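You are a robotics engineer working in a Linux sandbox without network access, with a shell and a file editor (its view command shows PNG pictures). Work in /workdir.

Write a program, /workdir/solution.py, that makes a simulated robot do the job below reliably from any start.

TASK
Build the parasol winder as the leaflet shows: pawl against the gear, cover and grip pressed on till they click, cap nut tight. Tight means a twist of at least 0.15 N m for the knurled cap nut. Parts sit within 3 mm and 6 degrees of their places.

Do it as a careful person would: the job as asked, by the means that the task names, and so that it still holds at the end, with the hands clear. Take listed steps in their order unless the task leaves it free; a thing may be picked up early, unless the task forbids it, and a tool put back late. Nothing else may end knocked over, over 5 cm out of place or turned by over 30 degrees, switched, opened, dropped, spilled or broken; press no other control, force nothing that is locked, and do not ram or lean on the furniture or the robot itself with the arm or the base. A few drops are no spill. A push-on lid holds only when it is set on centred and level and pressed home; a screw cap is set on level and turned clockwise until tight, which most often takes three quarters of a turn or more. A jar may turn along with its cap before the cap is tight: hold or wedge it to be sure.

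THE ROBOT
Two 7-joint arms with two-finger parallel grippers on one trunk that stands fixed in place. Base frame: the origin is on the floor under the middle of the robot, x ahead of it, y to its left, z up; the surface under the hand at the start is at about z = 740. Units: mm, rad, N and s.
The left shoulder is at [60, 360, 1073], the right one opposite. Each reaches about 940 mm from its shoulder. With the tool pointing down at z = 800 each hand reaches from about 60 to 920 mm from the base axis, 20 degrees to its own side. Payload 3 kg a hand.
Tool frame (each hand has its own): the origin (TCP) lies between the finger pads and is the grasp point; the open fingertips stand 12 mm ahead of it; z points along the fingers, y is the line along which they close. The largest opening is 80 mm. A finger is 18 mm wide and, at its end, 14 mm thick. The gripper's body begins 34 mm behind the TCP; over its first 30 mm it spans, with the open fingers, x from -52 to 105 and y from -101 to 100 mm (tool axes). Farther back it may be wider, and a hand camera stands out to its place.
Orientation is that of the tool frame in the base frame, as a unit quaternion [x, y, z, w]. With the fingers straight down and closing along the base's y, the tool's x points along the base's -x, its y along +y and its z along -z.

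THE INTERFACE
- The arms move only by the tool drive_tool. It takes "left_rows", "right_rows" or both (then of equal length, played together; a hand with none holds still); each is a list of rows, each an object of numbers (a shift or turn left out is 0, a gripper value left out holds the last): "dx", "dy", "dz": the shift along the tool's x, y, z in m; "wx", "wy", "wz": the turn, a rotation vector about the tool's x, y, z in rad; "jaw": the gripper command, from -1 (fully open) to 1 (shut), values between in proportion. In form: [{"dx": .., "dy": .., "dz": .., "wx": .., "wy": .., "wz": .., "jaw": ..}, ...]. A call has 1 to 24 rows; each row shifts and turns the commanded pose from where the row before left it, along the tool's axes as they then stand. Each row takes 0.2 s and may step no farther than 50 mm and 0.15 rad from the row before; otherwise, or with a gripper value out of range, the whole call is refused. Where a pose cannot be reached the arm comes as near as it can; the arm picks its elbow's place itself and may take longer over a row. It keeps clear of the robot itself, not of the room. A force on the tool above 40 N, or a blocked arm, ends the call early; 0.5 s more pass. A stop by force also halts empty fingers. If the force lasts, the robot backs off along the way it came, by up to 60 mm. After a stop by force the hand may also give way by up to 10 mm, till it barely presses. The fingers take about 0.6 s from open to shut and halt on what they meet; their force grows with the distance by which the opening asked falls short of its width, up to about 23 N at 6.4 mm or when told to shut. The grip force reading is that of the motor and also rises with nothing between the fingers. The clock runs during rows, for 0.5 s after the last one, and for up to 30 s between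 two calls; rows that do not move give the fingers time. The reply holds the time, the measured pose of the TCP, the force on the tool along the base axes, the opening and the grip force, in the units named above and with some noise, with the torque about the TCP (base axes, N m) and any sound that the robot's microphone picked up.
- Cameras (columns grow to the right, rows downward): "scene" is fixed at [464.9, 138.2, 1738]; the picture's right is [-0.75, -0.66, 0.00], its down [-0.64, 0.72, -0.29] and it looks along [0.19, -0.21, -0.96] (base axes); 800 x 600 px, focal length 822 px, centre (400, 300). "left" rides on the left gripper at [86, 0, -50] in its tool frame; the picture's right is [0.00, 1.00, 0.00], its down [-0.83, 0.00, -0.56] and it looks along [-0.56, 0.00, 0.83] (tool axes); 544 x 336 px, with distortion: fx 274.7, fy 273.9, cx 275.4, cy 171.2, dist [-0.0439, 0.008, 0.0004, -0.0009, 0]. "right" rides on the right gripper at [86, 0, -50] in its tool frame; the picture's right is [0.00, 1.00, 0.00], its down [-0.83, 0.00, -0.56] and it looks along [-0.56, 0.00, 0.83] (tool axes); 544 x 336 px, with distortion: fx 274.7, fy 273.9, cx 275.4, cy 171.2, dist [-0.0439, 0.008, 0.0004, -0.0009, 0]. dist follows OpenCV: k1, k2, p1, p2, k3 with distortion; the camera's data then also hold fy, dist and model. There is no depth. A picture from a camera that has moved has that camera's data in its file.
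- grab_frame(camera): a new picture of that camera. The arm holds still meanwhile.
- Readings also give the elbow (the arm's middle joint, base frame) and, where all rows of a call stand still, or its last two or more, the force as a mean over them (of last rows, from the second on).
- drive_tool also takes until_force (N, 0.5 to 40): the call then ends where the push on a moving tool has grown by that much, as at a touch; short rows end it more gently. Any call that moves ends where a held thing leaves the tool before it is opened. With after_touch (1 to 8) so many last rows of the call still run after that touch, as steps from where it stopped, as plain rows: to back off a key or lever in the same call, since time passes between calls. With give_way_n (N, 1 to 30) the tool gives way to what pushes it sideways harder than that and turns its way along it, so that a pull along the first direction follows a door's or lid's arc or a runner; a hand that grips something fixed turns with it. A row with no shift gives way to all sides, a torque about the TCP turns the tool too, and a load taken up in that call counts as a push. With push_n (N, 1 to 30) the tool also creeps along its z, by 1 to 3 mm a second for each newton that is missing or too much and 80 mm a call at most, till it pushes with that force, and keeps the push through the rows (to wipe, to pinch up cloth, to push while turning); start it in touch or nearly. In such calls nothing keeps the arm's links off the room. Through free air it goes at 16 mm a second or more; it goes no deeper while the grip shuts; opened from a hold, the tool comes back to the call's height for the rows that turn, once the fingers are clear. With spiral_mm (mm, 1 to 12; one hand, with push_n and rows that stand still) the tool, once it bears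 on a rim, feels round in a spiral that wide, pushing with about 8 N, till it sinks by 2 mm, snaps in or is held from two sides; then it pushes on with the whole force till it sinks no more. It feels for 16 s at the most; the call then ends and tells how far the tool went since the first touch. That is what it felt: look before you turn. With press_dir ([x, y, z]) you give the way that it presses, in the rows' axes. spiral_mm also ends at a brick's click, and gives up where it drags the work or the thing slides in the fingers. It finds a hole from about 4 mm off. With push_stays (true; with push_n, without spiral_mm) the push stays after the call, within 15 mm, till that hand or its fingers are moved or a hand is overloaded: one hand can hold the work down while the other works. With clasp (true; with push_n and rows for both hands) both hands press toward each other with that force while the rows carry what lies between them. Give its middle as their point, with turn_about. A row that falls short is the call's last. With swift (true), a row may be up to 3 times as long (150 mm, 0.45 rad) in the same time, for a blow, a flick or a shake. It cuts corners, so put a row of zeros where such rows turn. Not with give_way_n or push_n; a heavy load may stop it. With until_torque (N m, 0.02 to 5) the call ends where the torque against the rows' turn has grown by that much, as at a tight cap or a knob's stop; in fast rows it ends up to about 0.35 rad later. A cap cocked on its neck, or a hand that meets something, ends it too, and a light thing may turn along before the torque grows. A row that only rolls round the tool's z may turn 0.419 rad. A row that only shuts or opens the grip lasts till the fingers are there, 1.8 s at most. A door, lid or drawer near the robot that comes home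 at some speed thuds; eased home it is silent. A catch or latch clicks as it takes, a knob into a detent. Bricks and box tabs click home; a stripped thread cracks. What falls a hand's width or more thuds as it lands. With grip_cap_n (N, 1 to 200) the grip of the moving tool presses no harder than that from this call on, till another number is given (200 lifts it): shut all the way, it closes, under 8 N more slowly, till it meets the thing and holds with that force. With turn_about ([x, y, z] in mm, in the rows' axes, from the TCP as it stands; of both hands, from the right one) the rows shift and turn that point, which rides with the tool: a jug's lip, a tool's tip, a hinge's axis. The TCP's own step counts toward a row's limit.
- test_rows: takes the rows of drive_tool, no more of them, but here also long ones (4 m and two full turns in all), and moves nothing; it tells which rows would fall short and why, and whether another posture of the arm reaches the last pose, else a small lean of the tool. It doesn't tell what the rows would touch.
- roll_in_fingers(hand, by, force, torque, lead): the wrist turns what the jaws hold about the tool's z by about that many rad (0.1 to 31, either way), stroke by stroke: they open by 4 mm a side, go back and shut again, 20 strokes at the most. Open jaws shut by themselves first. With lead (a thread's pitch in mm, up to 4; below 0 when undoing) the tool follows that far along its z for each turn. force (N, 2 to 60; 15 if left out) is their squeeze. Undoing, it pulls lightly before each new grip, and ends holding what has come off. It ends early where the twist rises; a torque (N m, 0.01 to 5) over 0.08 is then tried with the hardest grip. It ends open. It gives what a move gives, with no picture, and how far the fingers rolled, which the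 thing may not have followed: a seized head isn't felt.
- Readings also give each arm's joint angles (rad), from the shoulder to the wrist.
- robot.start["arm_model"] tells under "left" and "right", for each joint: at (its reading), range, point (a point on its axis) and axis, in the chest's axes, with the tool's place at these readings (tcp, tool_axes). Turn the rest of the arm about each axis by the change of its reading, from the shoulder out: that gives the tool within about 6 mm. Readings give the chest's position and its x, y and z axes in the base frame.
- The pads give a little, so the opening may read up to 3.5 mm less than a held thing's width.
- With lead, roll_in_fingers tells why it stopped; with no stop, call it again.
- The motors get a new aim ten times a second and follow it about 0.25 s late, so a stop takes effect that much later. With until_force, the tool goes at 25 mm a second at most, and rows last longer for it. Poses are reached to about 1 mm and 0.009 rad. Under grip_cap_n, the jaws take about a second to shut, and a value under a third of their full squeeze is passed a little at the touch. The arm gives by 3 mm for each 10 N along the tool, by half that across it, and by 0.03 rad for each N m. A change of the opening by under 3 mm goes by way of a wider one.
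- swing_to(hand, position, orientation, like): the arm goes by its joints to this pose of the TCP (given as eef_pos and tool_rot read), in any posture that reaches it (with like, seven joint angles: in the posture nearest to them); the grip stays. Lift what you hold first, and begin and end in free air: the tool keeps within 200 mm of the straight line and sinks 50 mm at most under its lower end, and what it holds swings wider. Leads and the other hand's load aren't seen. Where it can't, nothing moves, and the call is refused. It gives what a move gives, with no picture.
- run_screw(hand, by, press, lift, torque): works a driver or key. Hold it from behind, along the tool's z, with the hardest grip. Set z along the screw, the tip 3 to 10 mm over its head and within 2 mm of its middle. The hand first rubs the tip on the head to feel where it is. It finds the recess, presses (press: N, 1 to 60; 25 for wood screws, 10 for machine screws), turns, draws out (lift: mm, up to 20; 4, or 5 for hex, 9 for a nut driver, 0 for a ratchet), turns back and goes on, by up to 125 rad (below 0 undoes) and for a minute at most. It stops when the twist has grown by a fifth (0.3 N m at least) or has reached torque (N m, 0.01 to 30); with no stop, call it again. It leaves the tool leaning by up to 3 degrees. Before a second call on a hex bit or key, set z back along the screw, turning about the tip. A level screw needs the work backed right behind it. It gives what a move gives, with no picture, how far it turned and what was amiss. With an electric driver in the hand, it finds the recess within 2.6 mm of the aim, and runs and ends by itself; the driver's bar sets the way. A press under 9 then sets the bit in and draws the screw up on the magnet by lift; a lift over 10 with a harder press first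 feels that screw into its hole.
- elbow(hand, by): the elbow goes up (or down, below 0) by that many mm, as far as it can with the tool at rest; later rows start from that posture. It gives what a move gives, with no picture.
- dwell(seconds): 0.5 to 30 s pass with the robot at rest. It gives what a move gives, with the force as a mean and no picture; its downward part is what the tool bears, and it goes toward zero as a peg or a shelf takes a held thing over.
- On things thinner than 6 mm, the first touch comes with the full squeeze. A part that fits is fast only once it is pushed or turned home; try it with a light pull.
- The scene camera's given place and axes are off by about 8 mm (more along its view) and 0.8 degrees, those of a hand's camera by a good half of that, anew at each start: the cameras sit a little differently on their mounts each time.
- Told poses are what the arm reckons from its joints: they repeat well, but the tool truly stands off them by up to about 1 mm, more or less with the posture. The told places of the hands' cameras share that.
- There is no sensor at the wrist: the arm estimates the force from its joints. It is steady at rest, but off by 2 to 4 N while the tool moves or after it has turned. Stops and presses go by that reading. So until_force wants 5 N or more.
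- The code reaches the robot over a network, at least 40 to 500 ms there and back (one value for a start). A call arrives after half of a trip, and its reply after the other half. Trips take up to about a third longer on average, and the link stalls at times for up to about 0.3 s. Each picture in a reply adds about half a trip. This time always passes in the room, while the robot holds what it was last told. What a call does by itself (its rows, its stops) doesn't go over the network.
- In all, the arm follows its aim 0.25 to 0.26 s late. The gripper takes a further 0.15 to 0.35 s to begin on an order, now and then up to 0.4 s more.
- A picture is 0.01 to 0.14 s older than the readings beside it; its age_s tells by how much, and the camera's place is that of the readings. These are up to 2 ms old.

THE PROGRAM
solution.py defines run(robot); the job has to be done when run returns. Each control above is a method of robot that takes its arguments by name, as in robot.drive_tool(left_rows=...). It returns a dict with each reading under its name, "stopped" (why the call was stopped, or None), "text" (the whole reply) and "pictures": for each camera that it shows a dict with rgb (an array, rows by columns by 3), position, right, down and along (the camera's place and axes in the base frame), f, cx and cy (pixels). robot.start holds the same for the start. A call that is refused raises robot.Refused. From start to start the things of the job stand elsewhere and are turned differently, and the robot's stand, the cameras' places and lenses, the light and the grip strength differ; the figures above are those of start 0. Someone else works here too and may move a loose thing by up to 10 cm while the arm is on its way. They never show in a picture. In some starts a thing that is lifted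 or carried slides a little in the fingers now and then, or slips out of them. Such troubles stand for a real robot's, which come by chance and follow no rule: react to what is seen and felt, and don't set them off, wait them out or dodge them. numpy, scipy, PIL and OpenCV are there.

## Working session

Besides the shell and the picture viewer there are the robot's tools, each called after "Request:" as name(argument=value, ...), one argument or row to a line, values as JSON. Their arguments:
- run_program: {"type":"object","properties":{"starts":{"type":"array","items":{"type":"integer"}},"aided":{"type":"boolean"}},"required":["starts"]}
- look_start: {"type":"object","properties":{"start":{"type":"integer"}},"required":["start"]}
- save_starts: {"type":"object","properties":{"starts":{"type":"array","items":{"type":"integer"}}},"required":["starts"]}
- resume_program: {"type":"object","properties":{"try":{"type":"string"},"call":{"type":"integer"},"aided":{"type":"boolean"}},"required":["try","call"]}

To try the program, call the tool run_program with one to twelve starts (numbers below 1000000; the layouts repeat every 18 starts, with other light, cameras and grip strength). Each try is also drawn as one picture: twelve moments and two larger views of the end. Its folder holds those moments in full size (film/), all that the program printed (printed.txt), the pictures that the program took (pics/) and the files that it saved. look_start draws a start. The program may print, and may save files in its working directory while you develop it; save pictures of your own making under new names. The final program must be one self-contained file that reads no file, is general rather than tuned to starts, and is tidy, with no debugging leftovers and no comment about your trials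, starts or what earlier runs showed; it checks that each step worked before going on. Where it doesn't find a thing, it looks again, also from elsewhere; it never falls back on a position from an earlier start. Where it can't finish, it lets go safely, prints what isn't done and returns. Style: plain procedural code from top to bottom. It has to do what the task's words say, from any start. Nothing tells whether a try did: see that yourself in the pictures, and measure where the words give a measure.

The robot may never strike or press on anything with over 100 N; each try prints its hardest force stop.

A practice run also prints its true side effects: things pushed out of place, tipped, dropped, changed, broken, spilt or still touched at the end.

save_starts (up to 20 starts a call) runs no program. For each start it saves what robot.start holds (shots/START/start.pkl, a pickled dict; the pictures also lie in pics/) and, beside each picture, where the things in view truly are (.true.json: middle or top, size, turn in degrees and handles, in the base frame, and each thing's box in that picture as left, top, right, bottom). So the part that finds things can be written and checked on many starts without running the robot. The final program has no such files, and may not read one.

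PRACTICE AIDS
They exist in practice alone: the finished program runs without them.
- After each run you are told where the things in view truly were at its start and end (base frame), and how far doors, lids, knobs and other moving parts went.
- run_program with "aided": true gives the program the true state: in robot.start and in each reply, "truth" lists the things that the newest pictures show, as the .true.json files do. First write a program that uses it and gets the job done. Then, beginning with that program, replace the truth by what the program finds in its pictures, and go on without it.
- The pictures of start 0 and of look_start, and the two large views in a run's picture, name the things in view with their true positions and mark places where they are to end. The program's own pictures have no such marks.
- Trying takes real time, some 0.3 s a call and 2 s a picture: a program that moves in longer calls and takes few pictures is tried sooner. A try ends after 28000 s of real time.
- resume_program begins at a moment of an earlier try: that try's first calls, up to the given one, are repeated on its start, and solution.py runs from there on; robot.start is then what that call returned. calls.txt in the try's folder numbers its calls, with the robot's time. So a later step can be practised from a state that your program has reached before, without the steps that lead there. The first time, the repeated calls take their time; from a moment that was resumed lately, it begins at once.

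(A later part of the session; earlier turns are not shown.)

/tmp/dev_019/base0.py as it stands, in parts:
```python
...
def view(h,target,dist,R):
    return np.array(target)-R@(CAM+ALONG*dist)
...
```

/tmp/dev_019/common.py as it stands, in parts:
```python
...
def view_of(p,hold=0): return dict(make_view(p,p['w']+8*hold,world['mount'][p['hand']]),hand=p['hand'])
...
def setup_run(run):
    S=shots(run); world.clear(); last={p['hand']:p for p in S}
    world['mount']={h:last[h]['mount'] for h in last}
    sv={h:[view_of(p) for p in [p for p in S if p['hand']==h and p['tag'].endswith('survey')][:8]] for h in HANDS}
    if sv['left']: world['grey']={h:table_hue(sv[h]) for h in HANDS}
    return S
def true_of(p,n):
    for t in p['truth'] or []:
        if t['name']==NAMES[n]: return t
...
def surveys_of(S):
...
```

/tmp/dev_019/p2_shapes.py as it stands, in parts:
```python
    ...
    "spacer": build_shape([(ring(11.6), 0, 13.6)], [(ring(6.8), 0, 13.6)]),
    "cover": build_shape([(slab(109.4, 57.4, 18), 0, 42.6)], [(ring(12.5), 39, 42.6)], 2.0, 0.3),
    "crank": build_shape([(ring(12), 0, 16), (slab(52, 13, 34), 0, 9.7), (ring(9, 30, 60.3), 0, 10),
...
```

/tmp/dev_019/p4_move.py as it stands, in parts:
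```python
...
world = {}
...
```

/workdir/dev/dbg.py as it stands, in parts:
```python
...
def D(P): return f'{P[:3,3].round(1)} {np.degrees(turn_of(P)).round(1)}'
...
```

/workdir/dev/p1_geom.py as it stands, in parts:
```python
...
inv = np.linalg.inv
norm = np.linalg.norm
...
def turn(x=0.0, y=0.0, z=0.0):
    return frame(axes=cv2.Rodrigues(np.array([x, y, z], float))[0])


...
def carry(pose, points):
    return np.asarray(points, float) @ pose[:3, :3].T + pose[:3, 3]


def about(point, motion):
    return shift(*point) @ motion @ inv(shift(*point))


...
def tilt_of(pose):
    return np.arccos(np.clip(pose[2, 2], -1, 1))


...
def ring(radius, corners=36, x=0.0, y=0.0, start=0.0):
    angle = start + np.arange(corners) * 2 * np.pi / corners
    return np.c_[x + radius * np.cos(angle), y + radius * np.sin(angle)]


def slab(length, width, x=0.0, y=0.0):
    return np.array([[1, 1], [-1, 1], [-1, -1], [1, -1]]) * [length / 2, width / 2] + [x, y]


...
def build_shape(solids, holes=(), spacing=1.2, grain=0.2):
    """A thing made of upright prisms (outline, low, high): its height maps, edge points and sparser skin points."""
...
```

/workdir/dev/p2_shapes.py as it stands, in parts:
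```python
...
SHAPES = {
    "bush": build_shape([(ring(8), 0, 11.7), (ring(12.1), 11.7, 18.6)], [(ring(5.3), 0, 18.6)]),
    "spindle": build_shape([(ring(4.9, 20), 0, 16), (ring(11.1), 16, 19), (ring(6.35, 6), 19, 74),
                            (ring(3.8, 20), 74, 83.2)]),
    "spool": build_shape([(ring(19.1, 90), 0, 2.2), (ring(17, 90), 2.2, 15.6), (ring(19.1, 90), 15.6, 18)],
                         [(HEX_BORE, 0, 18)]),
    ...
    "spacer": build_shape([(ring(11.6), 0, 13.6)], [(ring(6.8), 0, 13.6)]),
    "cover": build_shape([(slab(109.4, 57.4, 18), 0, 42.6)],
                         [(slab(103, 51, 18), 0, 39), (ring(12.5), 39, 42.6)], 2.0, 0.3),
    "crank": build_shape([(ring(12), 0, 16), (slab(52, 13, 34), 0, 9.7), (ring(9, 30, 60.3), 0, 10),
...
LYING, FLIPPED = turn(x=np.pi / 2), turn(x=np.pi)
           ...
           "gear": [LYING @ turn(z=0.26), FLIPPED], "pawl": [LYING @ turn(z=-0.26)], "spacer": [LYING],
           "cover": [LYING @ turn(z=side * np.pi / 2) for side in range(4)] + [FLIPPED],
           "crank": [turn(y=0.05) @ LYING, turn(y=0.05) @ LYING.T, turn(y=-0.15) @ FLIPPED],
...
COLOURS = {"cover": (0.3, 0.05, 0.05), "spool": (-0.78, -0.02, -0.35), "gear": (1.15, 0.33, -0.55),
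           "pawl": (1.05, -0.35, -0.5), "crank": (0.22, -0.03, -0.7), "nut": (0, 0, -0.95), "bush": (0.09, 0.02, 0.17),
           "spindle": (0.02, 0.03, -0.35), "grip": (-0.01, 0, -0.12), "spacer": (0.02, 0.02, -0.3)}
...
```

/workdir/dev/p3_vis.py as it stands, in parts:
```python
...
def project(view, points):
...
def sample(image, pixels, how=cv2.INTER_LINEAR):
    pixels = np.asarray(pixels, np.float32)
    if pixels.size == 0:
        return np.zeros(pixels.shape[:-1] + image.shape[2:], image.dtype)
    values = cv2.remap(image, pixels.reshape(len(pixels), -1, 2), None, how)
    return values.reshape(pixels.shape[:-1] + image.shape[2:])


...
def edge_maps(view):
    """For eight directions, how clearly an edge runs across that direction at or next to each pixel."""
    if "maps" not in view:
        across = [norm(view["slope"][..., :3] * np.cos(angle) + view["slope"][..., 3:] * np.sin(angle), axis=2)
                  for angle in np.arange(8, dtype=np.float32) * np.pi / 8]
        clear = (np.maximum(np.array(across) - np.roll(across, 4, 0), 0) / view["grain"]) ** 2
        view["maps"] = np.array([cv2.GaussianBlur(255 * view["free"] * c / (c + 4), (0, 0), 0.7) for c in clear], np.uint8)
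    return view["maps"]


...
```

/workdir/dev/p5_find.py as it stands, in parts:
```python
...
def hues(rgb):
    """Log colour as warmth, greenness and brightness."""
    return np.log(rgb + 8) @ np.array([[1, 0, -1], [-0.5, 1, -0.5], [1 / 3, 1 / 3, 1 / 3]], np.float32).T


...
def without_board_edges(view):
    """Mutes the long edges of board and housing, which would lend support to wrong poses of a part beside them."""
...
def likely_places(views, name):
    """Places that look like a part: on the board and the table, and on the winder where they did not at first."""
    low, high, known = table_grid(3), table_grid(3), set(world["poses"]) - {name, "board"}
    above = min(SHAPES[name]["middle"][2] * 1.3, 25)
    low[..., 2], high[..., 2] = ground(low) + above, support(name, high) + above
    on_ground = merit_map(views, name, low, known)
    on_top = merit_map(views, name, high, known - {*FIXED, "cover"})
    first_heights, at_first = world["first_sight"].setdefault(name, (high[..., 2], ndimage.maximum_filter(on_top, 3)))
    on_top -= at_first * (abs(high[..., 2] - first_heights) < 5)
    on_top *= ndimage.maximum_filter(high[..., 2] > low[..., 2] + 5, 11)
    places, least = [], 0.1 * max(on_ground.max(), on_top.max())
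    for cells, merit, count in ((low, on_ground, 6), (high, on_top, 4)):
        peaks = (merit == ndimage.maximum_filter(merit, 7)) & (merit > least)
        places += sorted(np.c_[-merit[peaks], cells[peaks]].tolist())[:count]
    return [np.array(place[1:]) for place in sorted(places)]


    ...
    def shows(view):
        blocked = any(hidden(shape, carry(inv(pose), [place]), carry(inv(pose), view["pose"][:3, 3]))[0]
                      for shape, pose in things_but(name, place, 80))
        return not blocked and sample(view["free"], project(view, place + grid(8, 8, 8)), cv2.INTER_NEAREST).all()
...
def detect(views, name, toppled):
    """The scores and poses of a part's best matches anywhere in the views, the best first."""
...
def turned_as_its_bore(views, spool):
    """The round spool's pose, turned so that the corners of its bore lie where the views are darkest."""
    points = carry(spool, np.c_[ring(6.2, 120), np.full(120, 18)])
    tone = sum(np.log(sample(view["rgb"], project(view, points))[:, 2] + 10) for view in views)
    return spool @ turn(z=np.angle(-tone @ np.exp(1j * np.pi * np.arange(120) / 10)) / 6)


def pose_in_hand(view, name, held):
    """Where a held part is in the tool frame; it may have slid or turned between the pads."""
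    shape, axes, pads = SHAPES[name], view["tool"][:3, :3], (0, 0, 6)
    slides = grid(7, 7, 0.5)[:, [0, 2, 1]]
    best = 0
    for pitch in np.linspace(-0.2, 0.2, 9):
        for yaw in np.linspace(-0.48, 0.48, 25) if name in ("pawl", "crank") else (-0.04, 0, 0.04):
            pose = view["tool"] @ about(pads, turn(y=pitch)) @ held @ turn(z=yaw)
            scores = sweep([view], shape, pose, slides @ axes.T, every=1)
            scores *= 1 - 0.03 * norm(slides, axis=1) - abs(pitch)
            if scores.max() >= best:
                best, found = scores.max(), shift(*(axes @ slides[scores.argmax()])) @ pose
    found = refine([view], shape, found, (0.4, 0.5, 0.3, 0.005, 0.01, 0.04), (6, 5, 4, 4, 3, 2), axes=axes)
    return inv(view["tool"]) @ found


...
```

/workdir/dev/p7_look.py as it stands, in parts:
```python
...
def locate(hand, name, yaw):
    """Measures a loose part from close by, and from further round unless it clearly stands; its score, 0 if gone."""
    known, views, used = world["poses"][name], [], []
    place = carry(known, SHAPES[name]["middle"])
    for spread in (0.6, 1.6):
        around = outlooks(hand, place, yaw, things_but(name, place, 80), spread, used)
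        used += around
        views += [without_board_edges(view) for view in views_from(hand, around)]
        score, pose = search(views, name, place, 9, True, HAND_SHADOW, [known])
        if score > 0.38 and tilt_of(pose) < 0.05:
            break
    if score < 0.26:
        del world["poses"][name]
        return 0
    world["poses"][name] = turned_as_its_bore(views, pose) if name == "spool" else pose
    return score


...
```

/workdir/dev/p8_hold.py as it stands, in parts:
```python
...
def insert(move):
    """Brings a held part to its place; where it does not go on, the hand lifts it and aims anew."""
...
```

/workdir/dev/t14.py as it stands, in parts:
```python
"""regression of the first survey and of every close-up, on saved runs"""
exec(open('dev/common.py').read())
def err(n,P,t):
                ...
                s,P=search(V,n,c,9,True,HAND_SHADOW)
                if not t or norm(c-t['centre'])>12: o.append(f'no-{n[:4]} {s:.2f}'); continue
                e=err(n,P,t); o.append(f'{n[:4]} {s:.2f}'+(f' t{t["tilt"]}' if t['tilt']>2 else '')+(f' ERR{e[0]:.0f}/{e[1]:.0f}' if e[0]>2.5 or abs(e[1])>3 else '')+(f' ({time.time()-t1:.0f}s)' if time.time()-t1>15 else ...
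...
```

View /tmp/m.png

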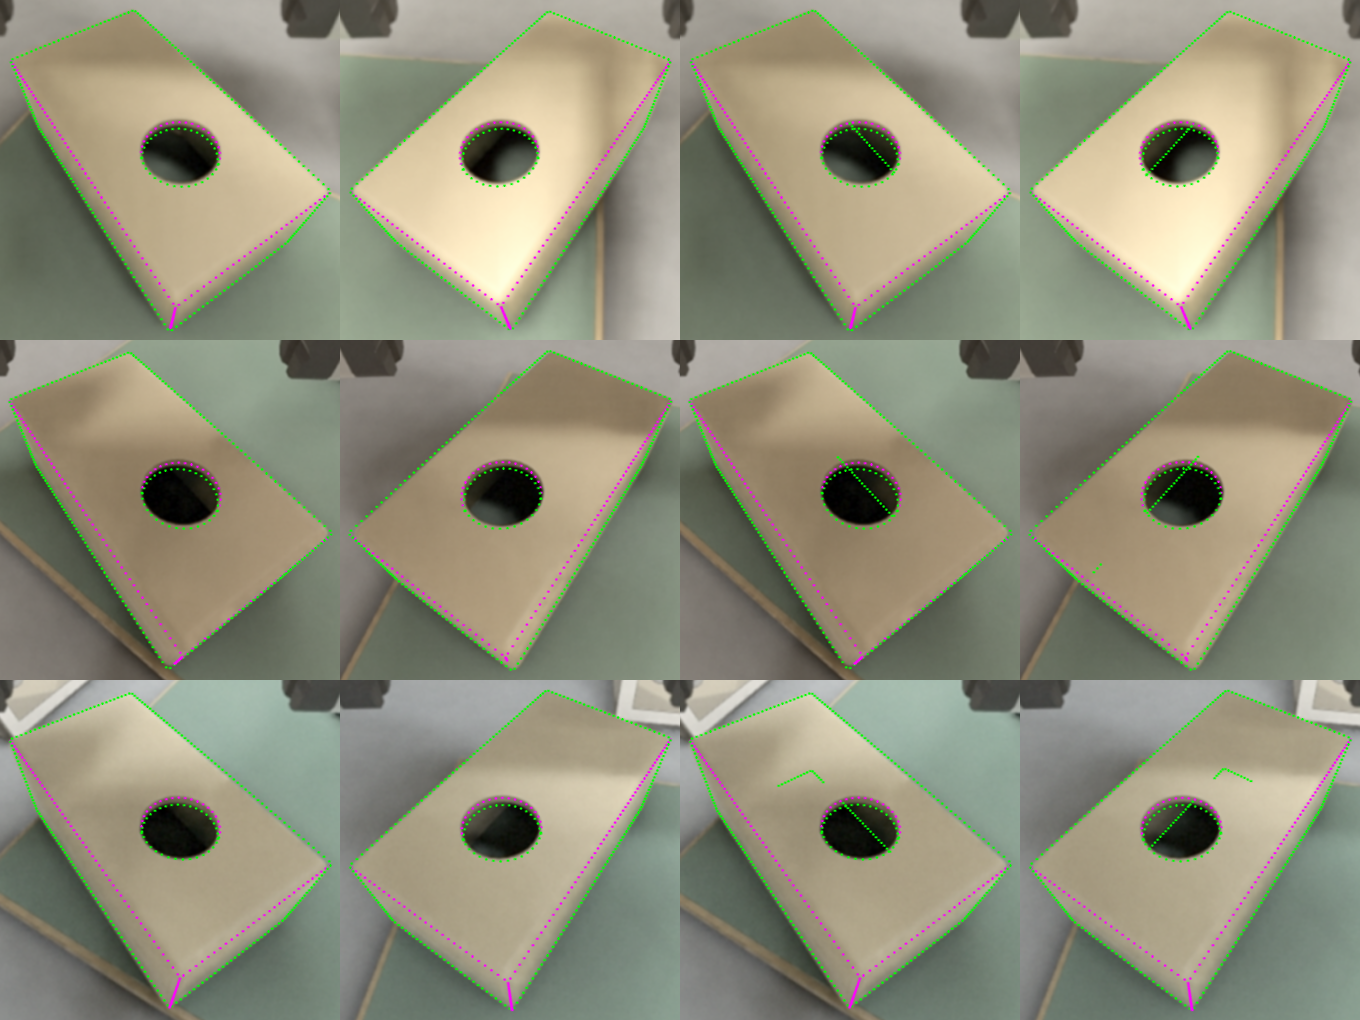

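```bash
cd /workdir; export OMP_NUM_THREADS=1 OPENBLAS_NUM_THREADS=1; cat > /tmp/e.py <<'E'
import sys; sys.path.insert(0,'dev'); from sub import *
sub('p2_shapes.py','''"cover": build_shape([(slab(109.4, 57.4, 18), 0, 42.6)],
                         [(slab(103, 51, 18), 0, 39), (ring(12.5), 39, 42.6)], 2.0, 0.3),''','''"cover": build_shape([(slab(109.4, 57.4, 18), 0, 42.6)], [(ring(12.5), 39, 42.6)], 2.0, 0.3),''')
sub('p5_find.py','''def pose_in_hand(''','''def hole_contrast(views, cover):
    """How much the cover's hole stands out from the face round it; middling if no view shows that face."""
    points = carry(cover, np.c_[np.vstack([ring(7, 12), ring(17, 12)]), np.full(24, 42.6)])
    seen = [hues(sample(view["rgb"], project(view, points))) for view in views
            if carry(inv(cover), view["pose"][:3, 3])[2] > 80]
    return np.mean([norm(hue[:12] - hue[12:], axis=1) for hue in seen]) if seen else 0.4


def turned_as_its_hole(views, cover):
    """Of the four poses in which the cover has the same outline, the one that has its hole where it shows."""
    turns = [about(SHAPES["cover"]["middle"], turn(*axis)) for axis in np.pi * np.eye(4)[:, :3]]
    return max((cover @ half_turn for half_turn in turns), key=lambda pose: hole_contrast(views, pose))


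def pose_in_hand(''')
sub('p7_look.py','''    world["poses"][name] = turned_as_its_bore(views, pose) if name == "spool" else pose
''','''    if name in ("spool", "cover"):
        pose = (turned_as_its_bore if name == "spool" else turned_as_its_hole)(views, pose)
    world["poses"][name] = pose
''')
sub('p2_shapes.py','''           "cover": [LYING @ turn(z=side * np.pi / 2) for side in range(4)] + [FLIPPED],''','''           "cover": [LYING @ turn(z=side * np.pi / 2) for side in range(4)] + [FLIPPED],''')
sub('t14.py',"                if not t or norm","                if n=='cover': P=turned_as_its_hole(V,P); o.append(str(np.array([hole_contrast(V,P),hole_contrast(V,P@about((18,0,0),turn(z=np.pi)))])))\n                if not t or norm")
E
python3 /tmp/e.py; cat > dev/t15.py <<'E'
"""t15.py RUN:part ... : later surveys, where the part is looked for"""
exec(open('dev/common.py').read())
for a in sys.argv[1:]:
    r,n,*k=a.split(':'); S=setup_run(r); SV=surveys_of(S); first=[p for p in S if p['tag'].endswith('locate')][0]
    world['poses']={k:v for k,v in first['poses'].items() if k not in list(COLOURS)[list(COLOURS).index(n):]}; world['first_sight']={}
    likely_places([without_board_edges(view_of(p)) for p in SV[0]],n)
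    for sv in [SV[int(i)] for i in k] or SV[1:]:
        if n in sv[-1]['poses'] : continue
        world['poses']=dict(sv[-1]['poses']); V=[without_board_edges(view_of(p)) for p in sv]
        T=[true_of(p,n) for p in sv if true_of(p,n)]
        if not T: print(a,'not in view'); continue
        c=np.array(T[-1]['centre'],float); t0=time.time()
        pl=likely_places(V,n); D=detect(V,n,True)
        print(a,'call',sv[0]['n'],carry(inv(world['poses']['housing']),c).round(),'t',T[-1]['tilt'],'places',[int(norm((p-c)[:2])) for p in pl],'found',[(float(round(s,2)),int(norm(carry(P,SHAPES[n]['middle'])-c)),int(np.degrees(tilt_of(P)))) for s,P in D[:4]],round(time.time()-t0),flush=True)
E
(timeout 570 python3 dev/t15.py 019_start20:pawl 019_start28:crank 019_start18:grip:-1:-2 019_start33:spindle > /tmp/o1 2>&1 & timeout 570 python3 dev/t14.py sl 019_start{19,24,26,28,32,33,35,20}  > /tmp/o2 2>&1; wait); cat /tmp/o1 /tmp/o2
```

```text
019_start20:pawl call 358 [79. 44. 15.] t 0 places [4] found [(0.4, 2, 0)] 4
019_start20:pawl call 426 [79. 44. 15.] t 0 places [5] found [(0.35, 2, 0)] 5
019_start20:pawl call 495 [79. 44. 15.] t 0 places [4] found [(0.4, 3, 0)] 4
019_start20:pawl call 564 [79. 44. 15.] t 0 places [5] found [(0.39, 3, 0)] 4
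019_start28:crank call 559 [361. -87.  -1.] t 90 places [643, 19, 453, 447, 289, 284, 605] found [(0.33, 1, 91), (0.11, 462, 82), (0.1, 619, 90), (0.1, 462, 81)] 204
019_start28:crank call 651 [361. -87.  -1.] t 90 places [27, 441, 286, 287, 438, 677] found [(0.41, 3, 89)] 22
019_start28:crank call 744 [361. -87.  -1.] t 90 places [647, 18, 540, 460, 453, 294, 286, 588, 594, 493] found [(0.44, 1, 91), (0.08, 643, 88)] 23
019_start28:crank call 837 [361. -87.  -1.] t 90 places [24, 447, 441, 290, 287, 474] found [(0.43, 3, 89)] 22
019_start18:grip:-1:-2 call 1331 [-126.  204.   -1.] t 90 places [31, 27, 43, 525, 131, 351, 190, 289] found [(0.37, 6, 81), (0.35, 3, 83), (0.19, 8, 89), (0.18, 329, 89)] 21
019_start18:grip:-1:-2 call 1185 [ 65. 128.  10.] t 90 places [23, 328, 119, 19, 430, 16, 375, 372] found [(0.48, 2, 89), (0.47, 2, 88), (0.47, 2, 89), (0.28, 183, 90)] 19
019_start33:spindle call 214 [-99. 135.   8.] t 96 places [29, 341, 169, 180, 45, 243, 292, 271, 255] found [(0.39, 1, 94), (0.35, 1, 96), (0.16, 217, 91), (0.14, 167, 98)] 125
019_start19 cove 0.42 spoo 0.43 gear 0.34 pawl 0.39 cran 0.41 nut 0.38 bush 0.50 spin 0.42 grip 0.45 spac 0.43 | bush 0.58 spin 0.51 spoo 0.51 gear 0.53 pawl 0.59 spac 0.44 spac 0.46 spac 0.41 [2.32 0.05] cove 0.53 cran 0.48 t8 cran 0.45 t8 nut 0.40 grip 0.40 78
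019_start24 cove 0.55 spoo 0.39 gear 0.31 pawl 0.46 cran 0.34 (37s) nut 0.42 bush 0.59 spin 0.41 grip 0.43 spac 0.51 | bush 0.64 spin 0.48 spoo 0.50 t24 spoo 0.36 t24 gear 0.41 pawl 0.48 spac 0.49 [2.2 0.1] cove 0.46 cran 0.31 t23 cran 0.38 t23 nut 0.44 grip 0.44 112
019_start26 cove 0.44 spoo 0.44 gear 0.45 pawl 0.57 cran 0.50 nut 0.56 bush 0.59 spin 0.41 grip 0.50 spac 0.43 | bush 0.66 spin 0.38 spin 0.40 spoo 0.52 t29 spoo 0.48 t29 gear 0.57 t33 gear 0.51 t33 pawl 0.60 ERR3/0 spac 0.51 [2.44 0.05] cove 0.44 cran 0.57 nut 0.54 nut 0.56 grip 0.58 85
019_start28 cove 0.39 spoo 0.45 gear 0.36 pawl 0.38 cran 0.45 nut 0.42 bush 0.50 spin 0.39 grip 0.43 spac 0.47 | bush 0.61 spin 0.48 spoo 0.46 gear 0.53 pawl 0.52 ERR3/0 spac 0.39 [2.28 0.12] cove 0.45 cran 0.47 t11 cran 0.44 t11 cran 0.50 t90 cran 0.38 t90 no-cran 0.51 no-cran 0.28 cran 0.49 t90 cran 0.42 t90 cran 0.50 t90 cran 0.38 t90 115
019_start32 cove 0.48 spoo 0.55 gear 0.38 pawl 0.53 cran 0.47 nut 0.46 bush 0.52 spin 0.45 grip 0.41 spac 0.47 | bush 0.57 spin 0.42 spoo 0.54 gear 0.54 ERR3/0 pawl 0.65 ERR3/0 spac 0.46 [2.16 0.09] cove 0.46 cran 0.49 nut 0.54 ERR3/0 grip 0.65 ERR3/0 50
019_start33 cove 0.49 spoo 0.43 gear 0.46 pawl 0.49 cran 0.44 nut 0.45 bush 0.53 spin 0.45 grip 0.51 spac 0.49 | bush 0.67 spin 0.41 spin 0.46 t96 spin 0.38 t96 spin 0.45 t96 spin 0.44 t96 spin 0.40 t96 spin 0.47 t96 spoo 0.39 t28 ERR2/-5 spoo 0.57 t28 gear 0.57 gear 0.57 gear 0.56 pawl 0.66 no-spac 0.06 no-spac 0.05 spac 0.53 spac 0.38 [1.98 0.05] cove 0.50 cran 0.57 nut 0.57 grip 0.55 73
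```

```bash
cd /workdir; ls dev; wc -l dev/p*.py dev/dbg.py; cat dev/mk.py; cat dev/dbg.py
```

```text
base0.py
calib.pkl
common.py
dbg.py
e1.py
e2.py
e3.py
e4.py
e5.py
jl.py
lf.py
meas.py
mk.py
mksnap.py
old
p1_geom.py
p2_shapes.py
p3_vis.py
p4_move.py
p5_find.py
p6_plan.py
p7_look.py
p8_hold.py
p9_work.py
partsA.pkl
partsB.pkl
show
sub.py
sum
t1.py
t10.py
t11.py
t12.py
t13.py
t14.py
t15.py
t2.py
t3.py
t4.py
t5.py
t6.py
t7.py
t8.py
t9.py
why.py
x1.py
x2.py
x3.py
x4.py
x5.py
  142 dev/p1_geom.py
   65 dev/p2_shapes.py
  177 dev/p3_vis.py
  165 dev/p4_move.py
  302 dev/p5_find.py
  237 dev/p6_plan.py
  162 dev/p7_look.py
  149 dev/p8_hold.py
  175 dev/p9_work.py
   73 dev/dbg.py
 1647 total
#!/usr/bin/env python3
"""mk.py [final] | [snapshot.pkl experiment.py]"""
import sys,glob,base64,zlib
s=''.join(open(f).read() for f in sorted(glob.glob('/workdir/dev/p[1-9]_*.py')))
a=sys.argv[1:]
if a!=['final']:
    s+=open('/workdir/dev/dbg.py').read()
    if a:
        s+='\nimport base64,zlib\nSNAP=pickle.loads(zlib.decompress(base64.b64decode(%r)))\n'%base64.b64encode(zlib.compress(open(a[0],'rb').read()))
        s+=open(a[1]).read()
        s+='''
class Proxy:
    def __init__(s,r,st): s.r=r; s.start=dict(r.start,**st)
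    def __getattr__(s,n): return getattr(s.r,n)
def _run(robot):
    st=SNAP.pop('start'); world.update({'held':None,'clicked':{'cover'}&set(SNAP['fitted']),'surveys':1,'pressed':None,'first_sight':{}}); world.update(SNAP); world.update(robot=Proxy(robot,st),reply=robot.start)
    world['aim']={h:tool(h) for h in HANDS}
    experiment()
'''
open('/workdir/solution.py','w').write(s)
compile(s,'solution.py','exec')


import pickle,time,traceback
NAMES={'bush':'small white bush','spindle':'winder spindle','spool':'cord spool','gear':'brass ratchet gear','pawl':'red pawl','spacer':'spacer sleeve','cover':'beige winder cover','crank':'crank arm','nut':'knurled cap nut','grip':'grey crank grip'}
SH=[]; JL=[]; STACK=[]; world['T']={}; world['n']=0; world['part']=None
np.set_printoptions(precision=2,suppress=True,linewidth=300)
def L(P):
    P=inv(world['poses']['housing'])@P
    return f'{P[:3,3].round(1)} yaw {np.degrees(yaw_of(P)):.1f} lean {np.degrees(np.arcsin(P[:2,2].clip(-1,1))).round(1)}'
def D(P): return f'{P[:3,3].round(1)} {np.degrees(turn_of(P)).round(1)}'
def tr(n):
    t=world['T'].get(NAMES.get(n)); c=world['T'].get('winder housing')
    if not t or not c: return ''
    c=c['centre']
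    return f"<{n} {-(t['centre'][1]-c[1]):.0f},{t['centre'][0]-c[0]:.0f} z{t['foot_top_z'][0]-751:.0f} y{(t['yaw']+90)%360:.0f} t{t.get('tilt')}>"
def say(*a): print(' '.join(' '.join(str(x) for x in a).split()),flush=True)
def hook(name,after=None,before=None):
    f=globals().get(name)
    if f is None: return
    def g(*a,**k):
        if before: before(*a,**k)
        STACK.append(name)
        try: r=f(*a,**k)
        finally: STACK.pop()
        if after: after(r,*a,**k)
        return r
    g.__name__=name; globals()[name]=g
def on_command(r,name,**k):
    world['n']+=1
    if 'left_elbow' in r: JL.append((world['n'],name,'/'.join(STACK),{h:(tool(h),reading(h,'elbow'),reading(h,'joint angles'),reading(h,'ft_force'),reading(h,'moment'),float(reading(h,'gripper_width'))) for h in HANDS},r['time_s']))
    for t in r.get('truth') or []:
        o=world['T'].get(t['name'])
        if o and t['name']!=NAMES.get(world['part']) and norm(np.subtract(o['centre'],t['centre']))>4: say('!! MOVED',t['name'],o['centre'],t['centre'],t.get('tilt'),'call',world['n'],STACK)
        world['T'][t['name']]=t
    if name=='grab_frame':
        h=k['camera']; p=dict(r['pictures'][h]); p.update(tag='/'.join(STACK),part=world['part'],hand=h,n=world['n'],truth=r.get('truth'),w=float(reading(h,'gripper_width')),mount=world['mount'][h],poses=dict(world['poses'])); SH.append(p); return
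    h='left' if 'left_rows' in k or k.get('hand')=='left' else 'right'
    x=[l[:110] for l in r['text'].split('\n') if l and not l.startswith(('stops so far','hardest press','left_','right_','chest','time_s','left joints','right joints'))]
    if x or 'push_n' in k or name=='roll_in_fingers':
        say('  #',world['n'],[s for s in STACK if s!='drive'][-2:],h[0],carry(inv(world['poses'].get('housing',np.eye(4))),tool(h)[:3,3]).round(1),'F',reading(h,'ft_force'),'w',reading(h,'gripper_width'),x, *(('Fr',reading('right','ft_force'),'M',reading('left','moment')) if name=='roll_in_fingers' else ()))
hook('command',on_command)
def on_part(n,*a): world['part']=n
def snapshot(n):
    say('==',n,'call',world['n'],'t',world['reply']['time_s'])
    pickle.dump({k:v for k,v in world.items() if k not in('robot','reply')}|{'start':{k:v for k,v in world['robot'].start.items() if k in('arm_model','chest position','chest axes')}},open(f"w{world['n']}.pkl",'wb'))
hook('fit',before=snapshot)
for n in ('turn_into_place','tighten','line_up'): hook(n,before=lambda *a,n=n:snapshot(n))
hook('calibrate',lambda r,*a:say('calib',r[1][:3,3],round(np.degrees(yaw_of(r[1])),2),round(r[2],2)))
hook('find_leaflet',lambda r,*a:say('leaflet',r is not None and L(r)))
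hook('detect',lambda r,v,n,*a:say('detect',n,r and L(r[0][1]@shift(*SHAPES[n]['middle'])),world.pop('sc',''),tr(n)))
hook('search',lambda r,v,n,*a:world.setdefault('sc',[]).append(float(round(r[0],2))) if 'detect' in STACK else say(' search',n,len(v),round(r[0],2),L(r[1]@shift(*SHAPES[n]['middle'])),tr(n)))
hook('agreement',lambda r,*a:world.update(ag=round(r,2)))
hook('take_hold',lambda r,m,*a:say(' grasped',D(inv(world['poses'][m['name']]@m['grasp'])@tool(m['hand'])),'w',reading(m['hand'],'gripper_width'),'ag',world['ag']),lambda m,*a:(on_part(m['name']),say(' pick',m['name'],m['hand'],('aside t%.1f z%.0f'%(tilt_of(m['goal']),carry(m['goal'],SHAPES[m['name']]['corners'])[:,2].min()-ground(m['goal'][:3,3]))) if m['aside'] else 'fit','z',m['grasp'][2,3].round(),'pitch',tilt_of(m['grasp']@DOWN).round(2),'yaws',*[np.degrees(wrist_yaw(m['hand'],p@m['grasp'])).round() for p in(world['poses'][m['name']],m['goal'])],'open',round(m['opening']-m['width']))))
hook('pose_in_hand',lambda r,v,n,h:(SH[-1].update(held=h),say(' inhand',(r@shift(*SHAPES[n]['middle'])-h@shift(*SHAPES[n]['middle']))[:3,3].round(1),np.degrees(turn_of(r@inv(h))).round(1),'ag',round(agreement([v],SHAPES[n],v['tool']@r),2),L(v['tool']@r@shift(*SHAPES[n]['middle'][:2])),tr(n))))
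hook('pose_on_winder',lambda r,v,n,s:world.update(pw=(round(r[0],2),len(v),L(r[1]))))
hook('inspect',lambda r,h,n,*a:say(' CHECK',n,round(r,1),*world['pw'],tr(n),*((L(world['poses']['spindle']@shift(z=74)),tr('spindle')) if 'spindle' in world['fitted'] and n not in('nut','grip') else ()),tr('gear') if n=='pawl' else ''))
for n in 'insert press put_down let_go swivel brace_crank locate survey find_winder rise travel swing clear_hands pick_up'.split(): hook(n)
def on_drive(r,h,rows,**k):
    if STACK[-2:-1]==['tighten'] or STACK[-1:]==['tighten']:
        y=carry(inv(world['housing']['right']),tool('right')[:3,3])[1]
        if 'wz' in rows[0] and 'dx' not in rows[0]: world['tw'].append(float(round(world['y0']-y,1)))
        elif rows[0].get('jaw')==1: world['y0']=y; world.setdefault('tw',[])
hook('drive',on_drive)
hook('rise',before=lambda h:world.get('tw') and say(' twists',len(world['tw']),*world.pop('tw')))
STEPS=tuple((globals()[s.__name__],n) for s,n in STEPS)
_run=run
def run(robot):
    t0=time.time()
    try: _run(robot)
    except Exception: say(traceback.format_exc())
    say('elbows',[int(max(HANDS[h]*j[3][h][1][1] for j in JL)) for h in HANDS],'maxF',max((round(norm(j[3][h][3])),j[0]) for j in JL for h in HANDS))
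    say('END',len(world['fitted']),world['clicked'],*[tr(n) for n in ORDER],round(time.time()-t0))
    pickle.dump(SH,open('shots.pkl','wb')); pickle.dump(JL,open('joints.pkl','wb')); print('\n'*3000)
```

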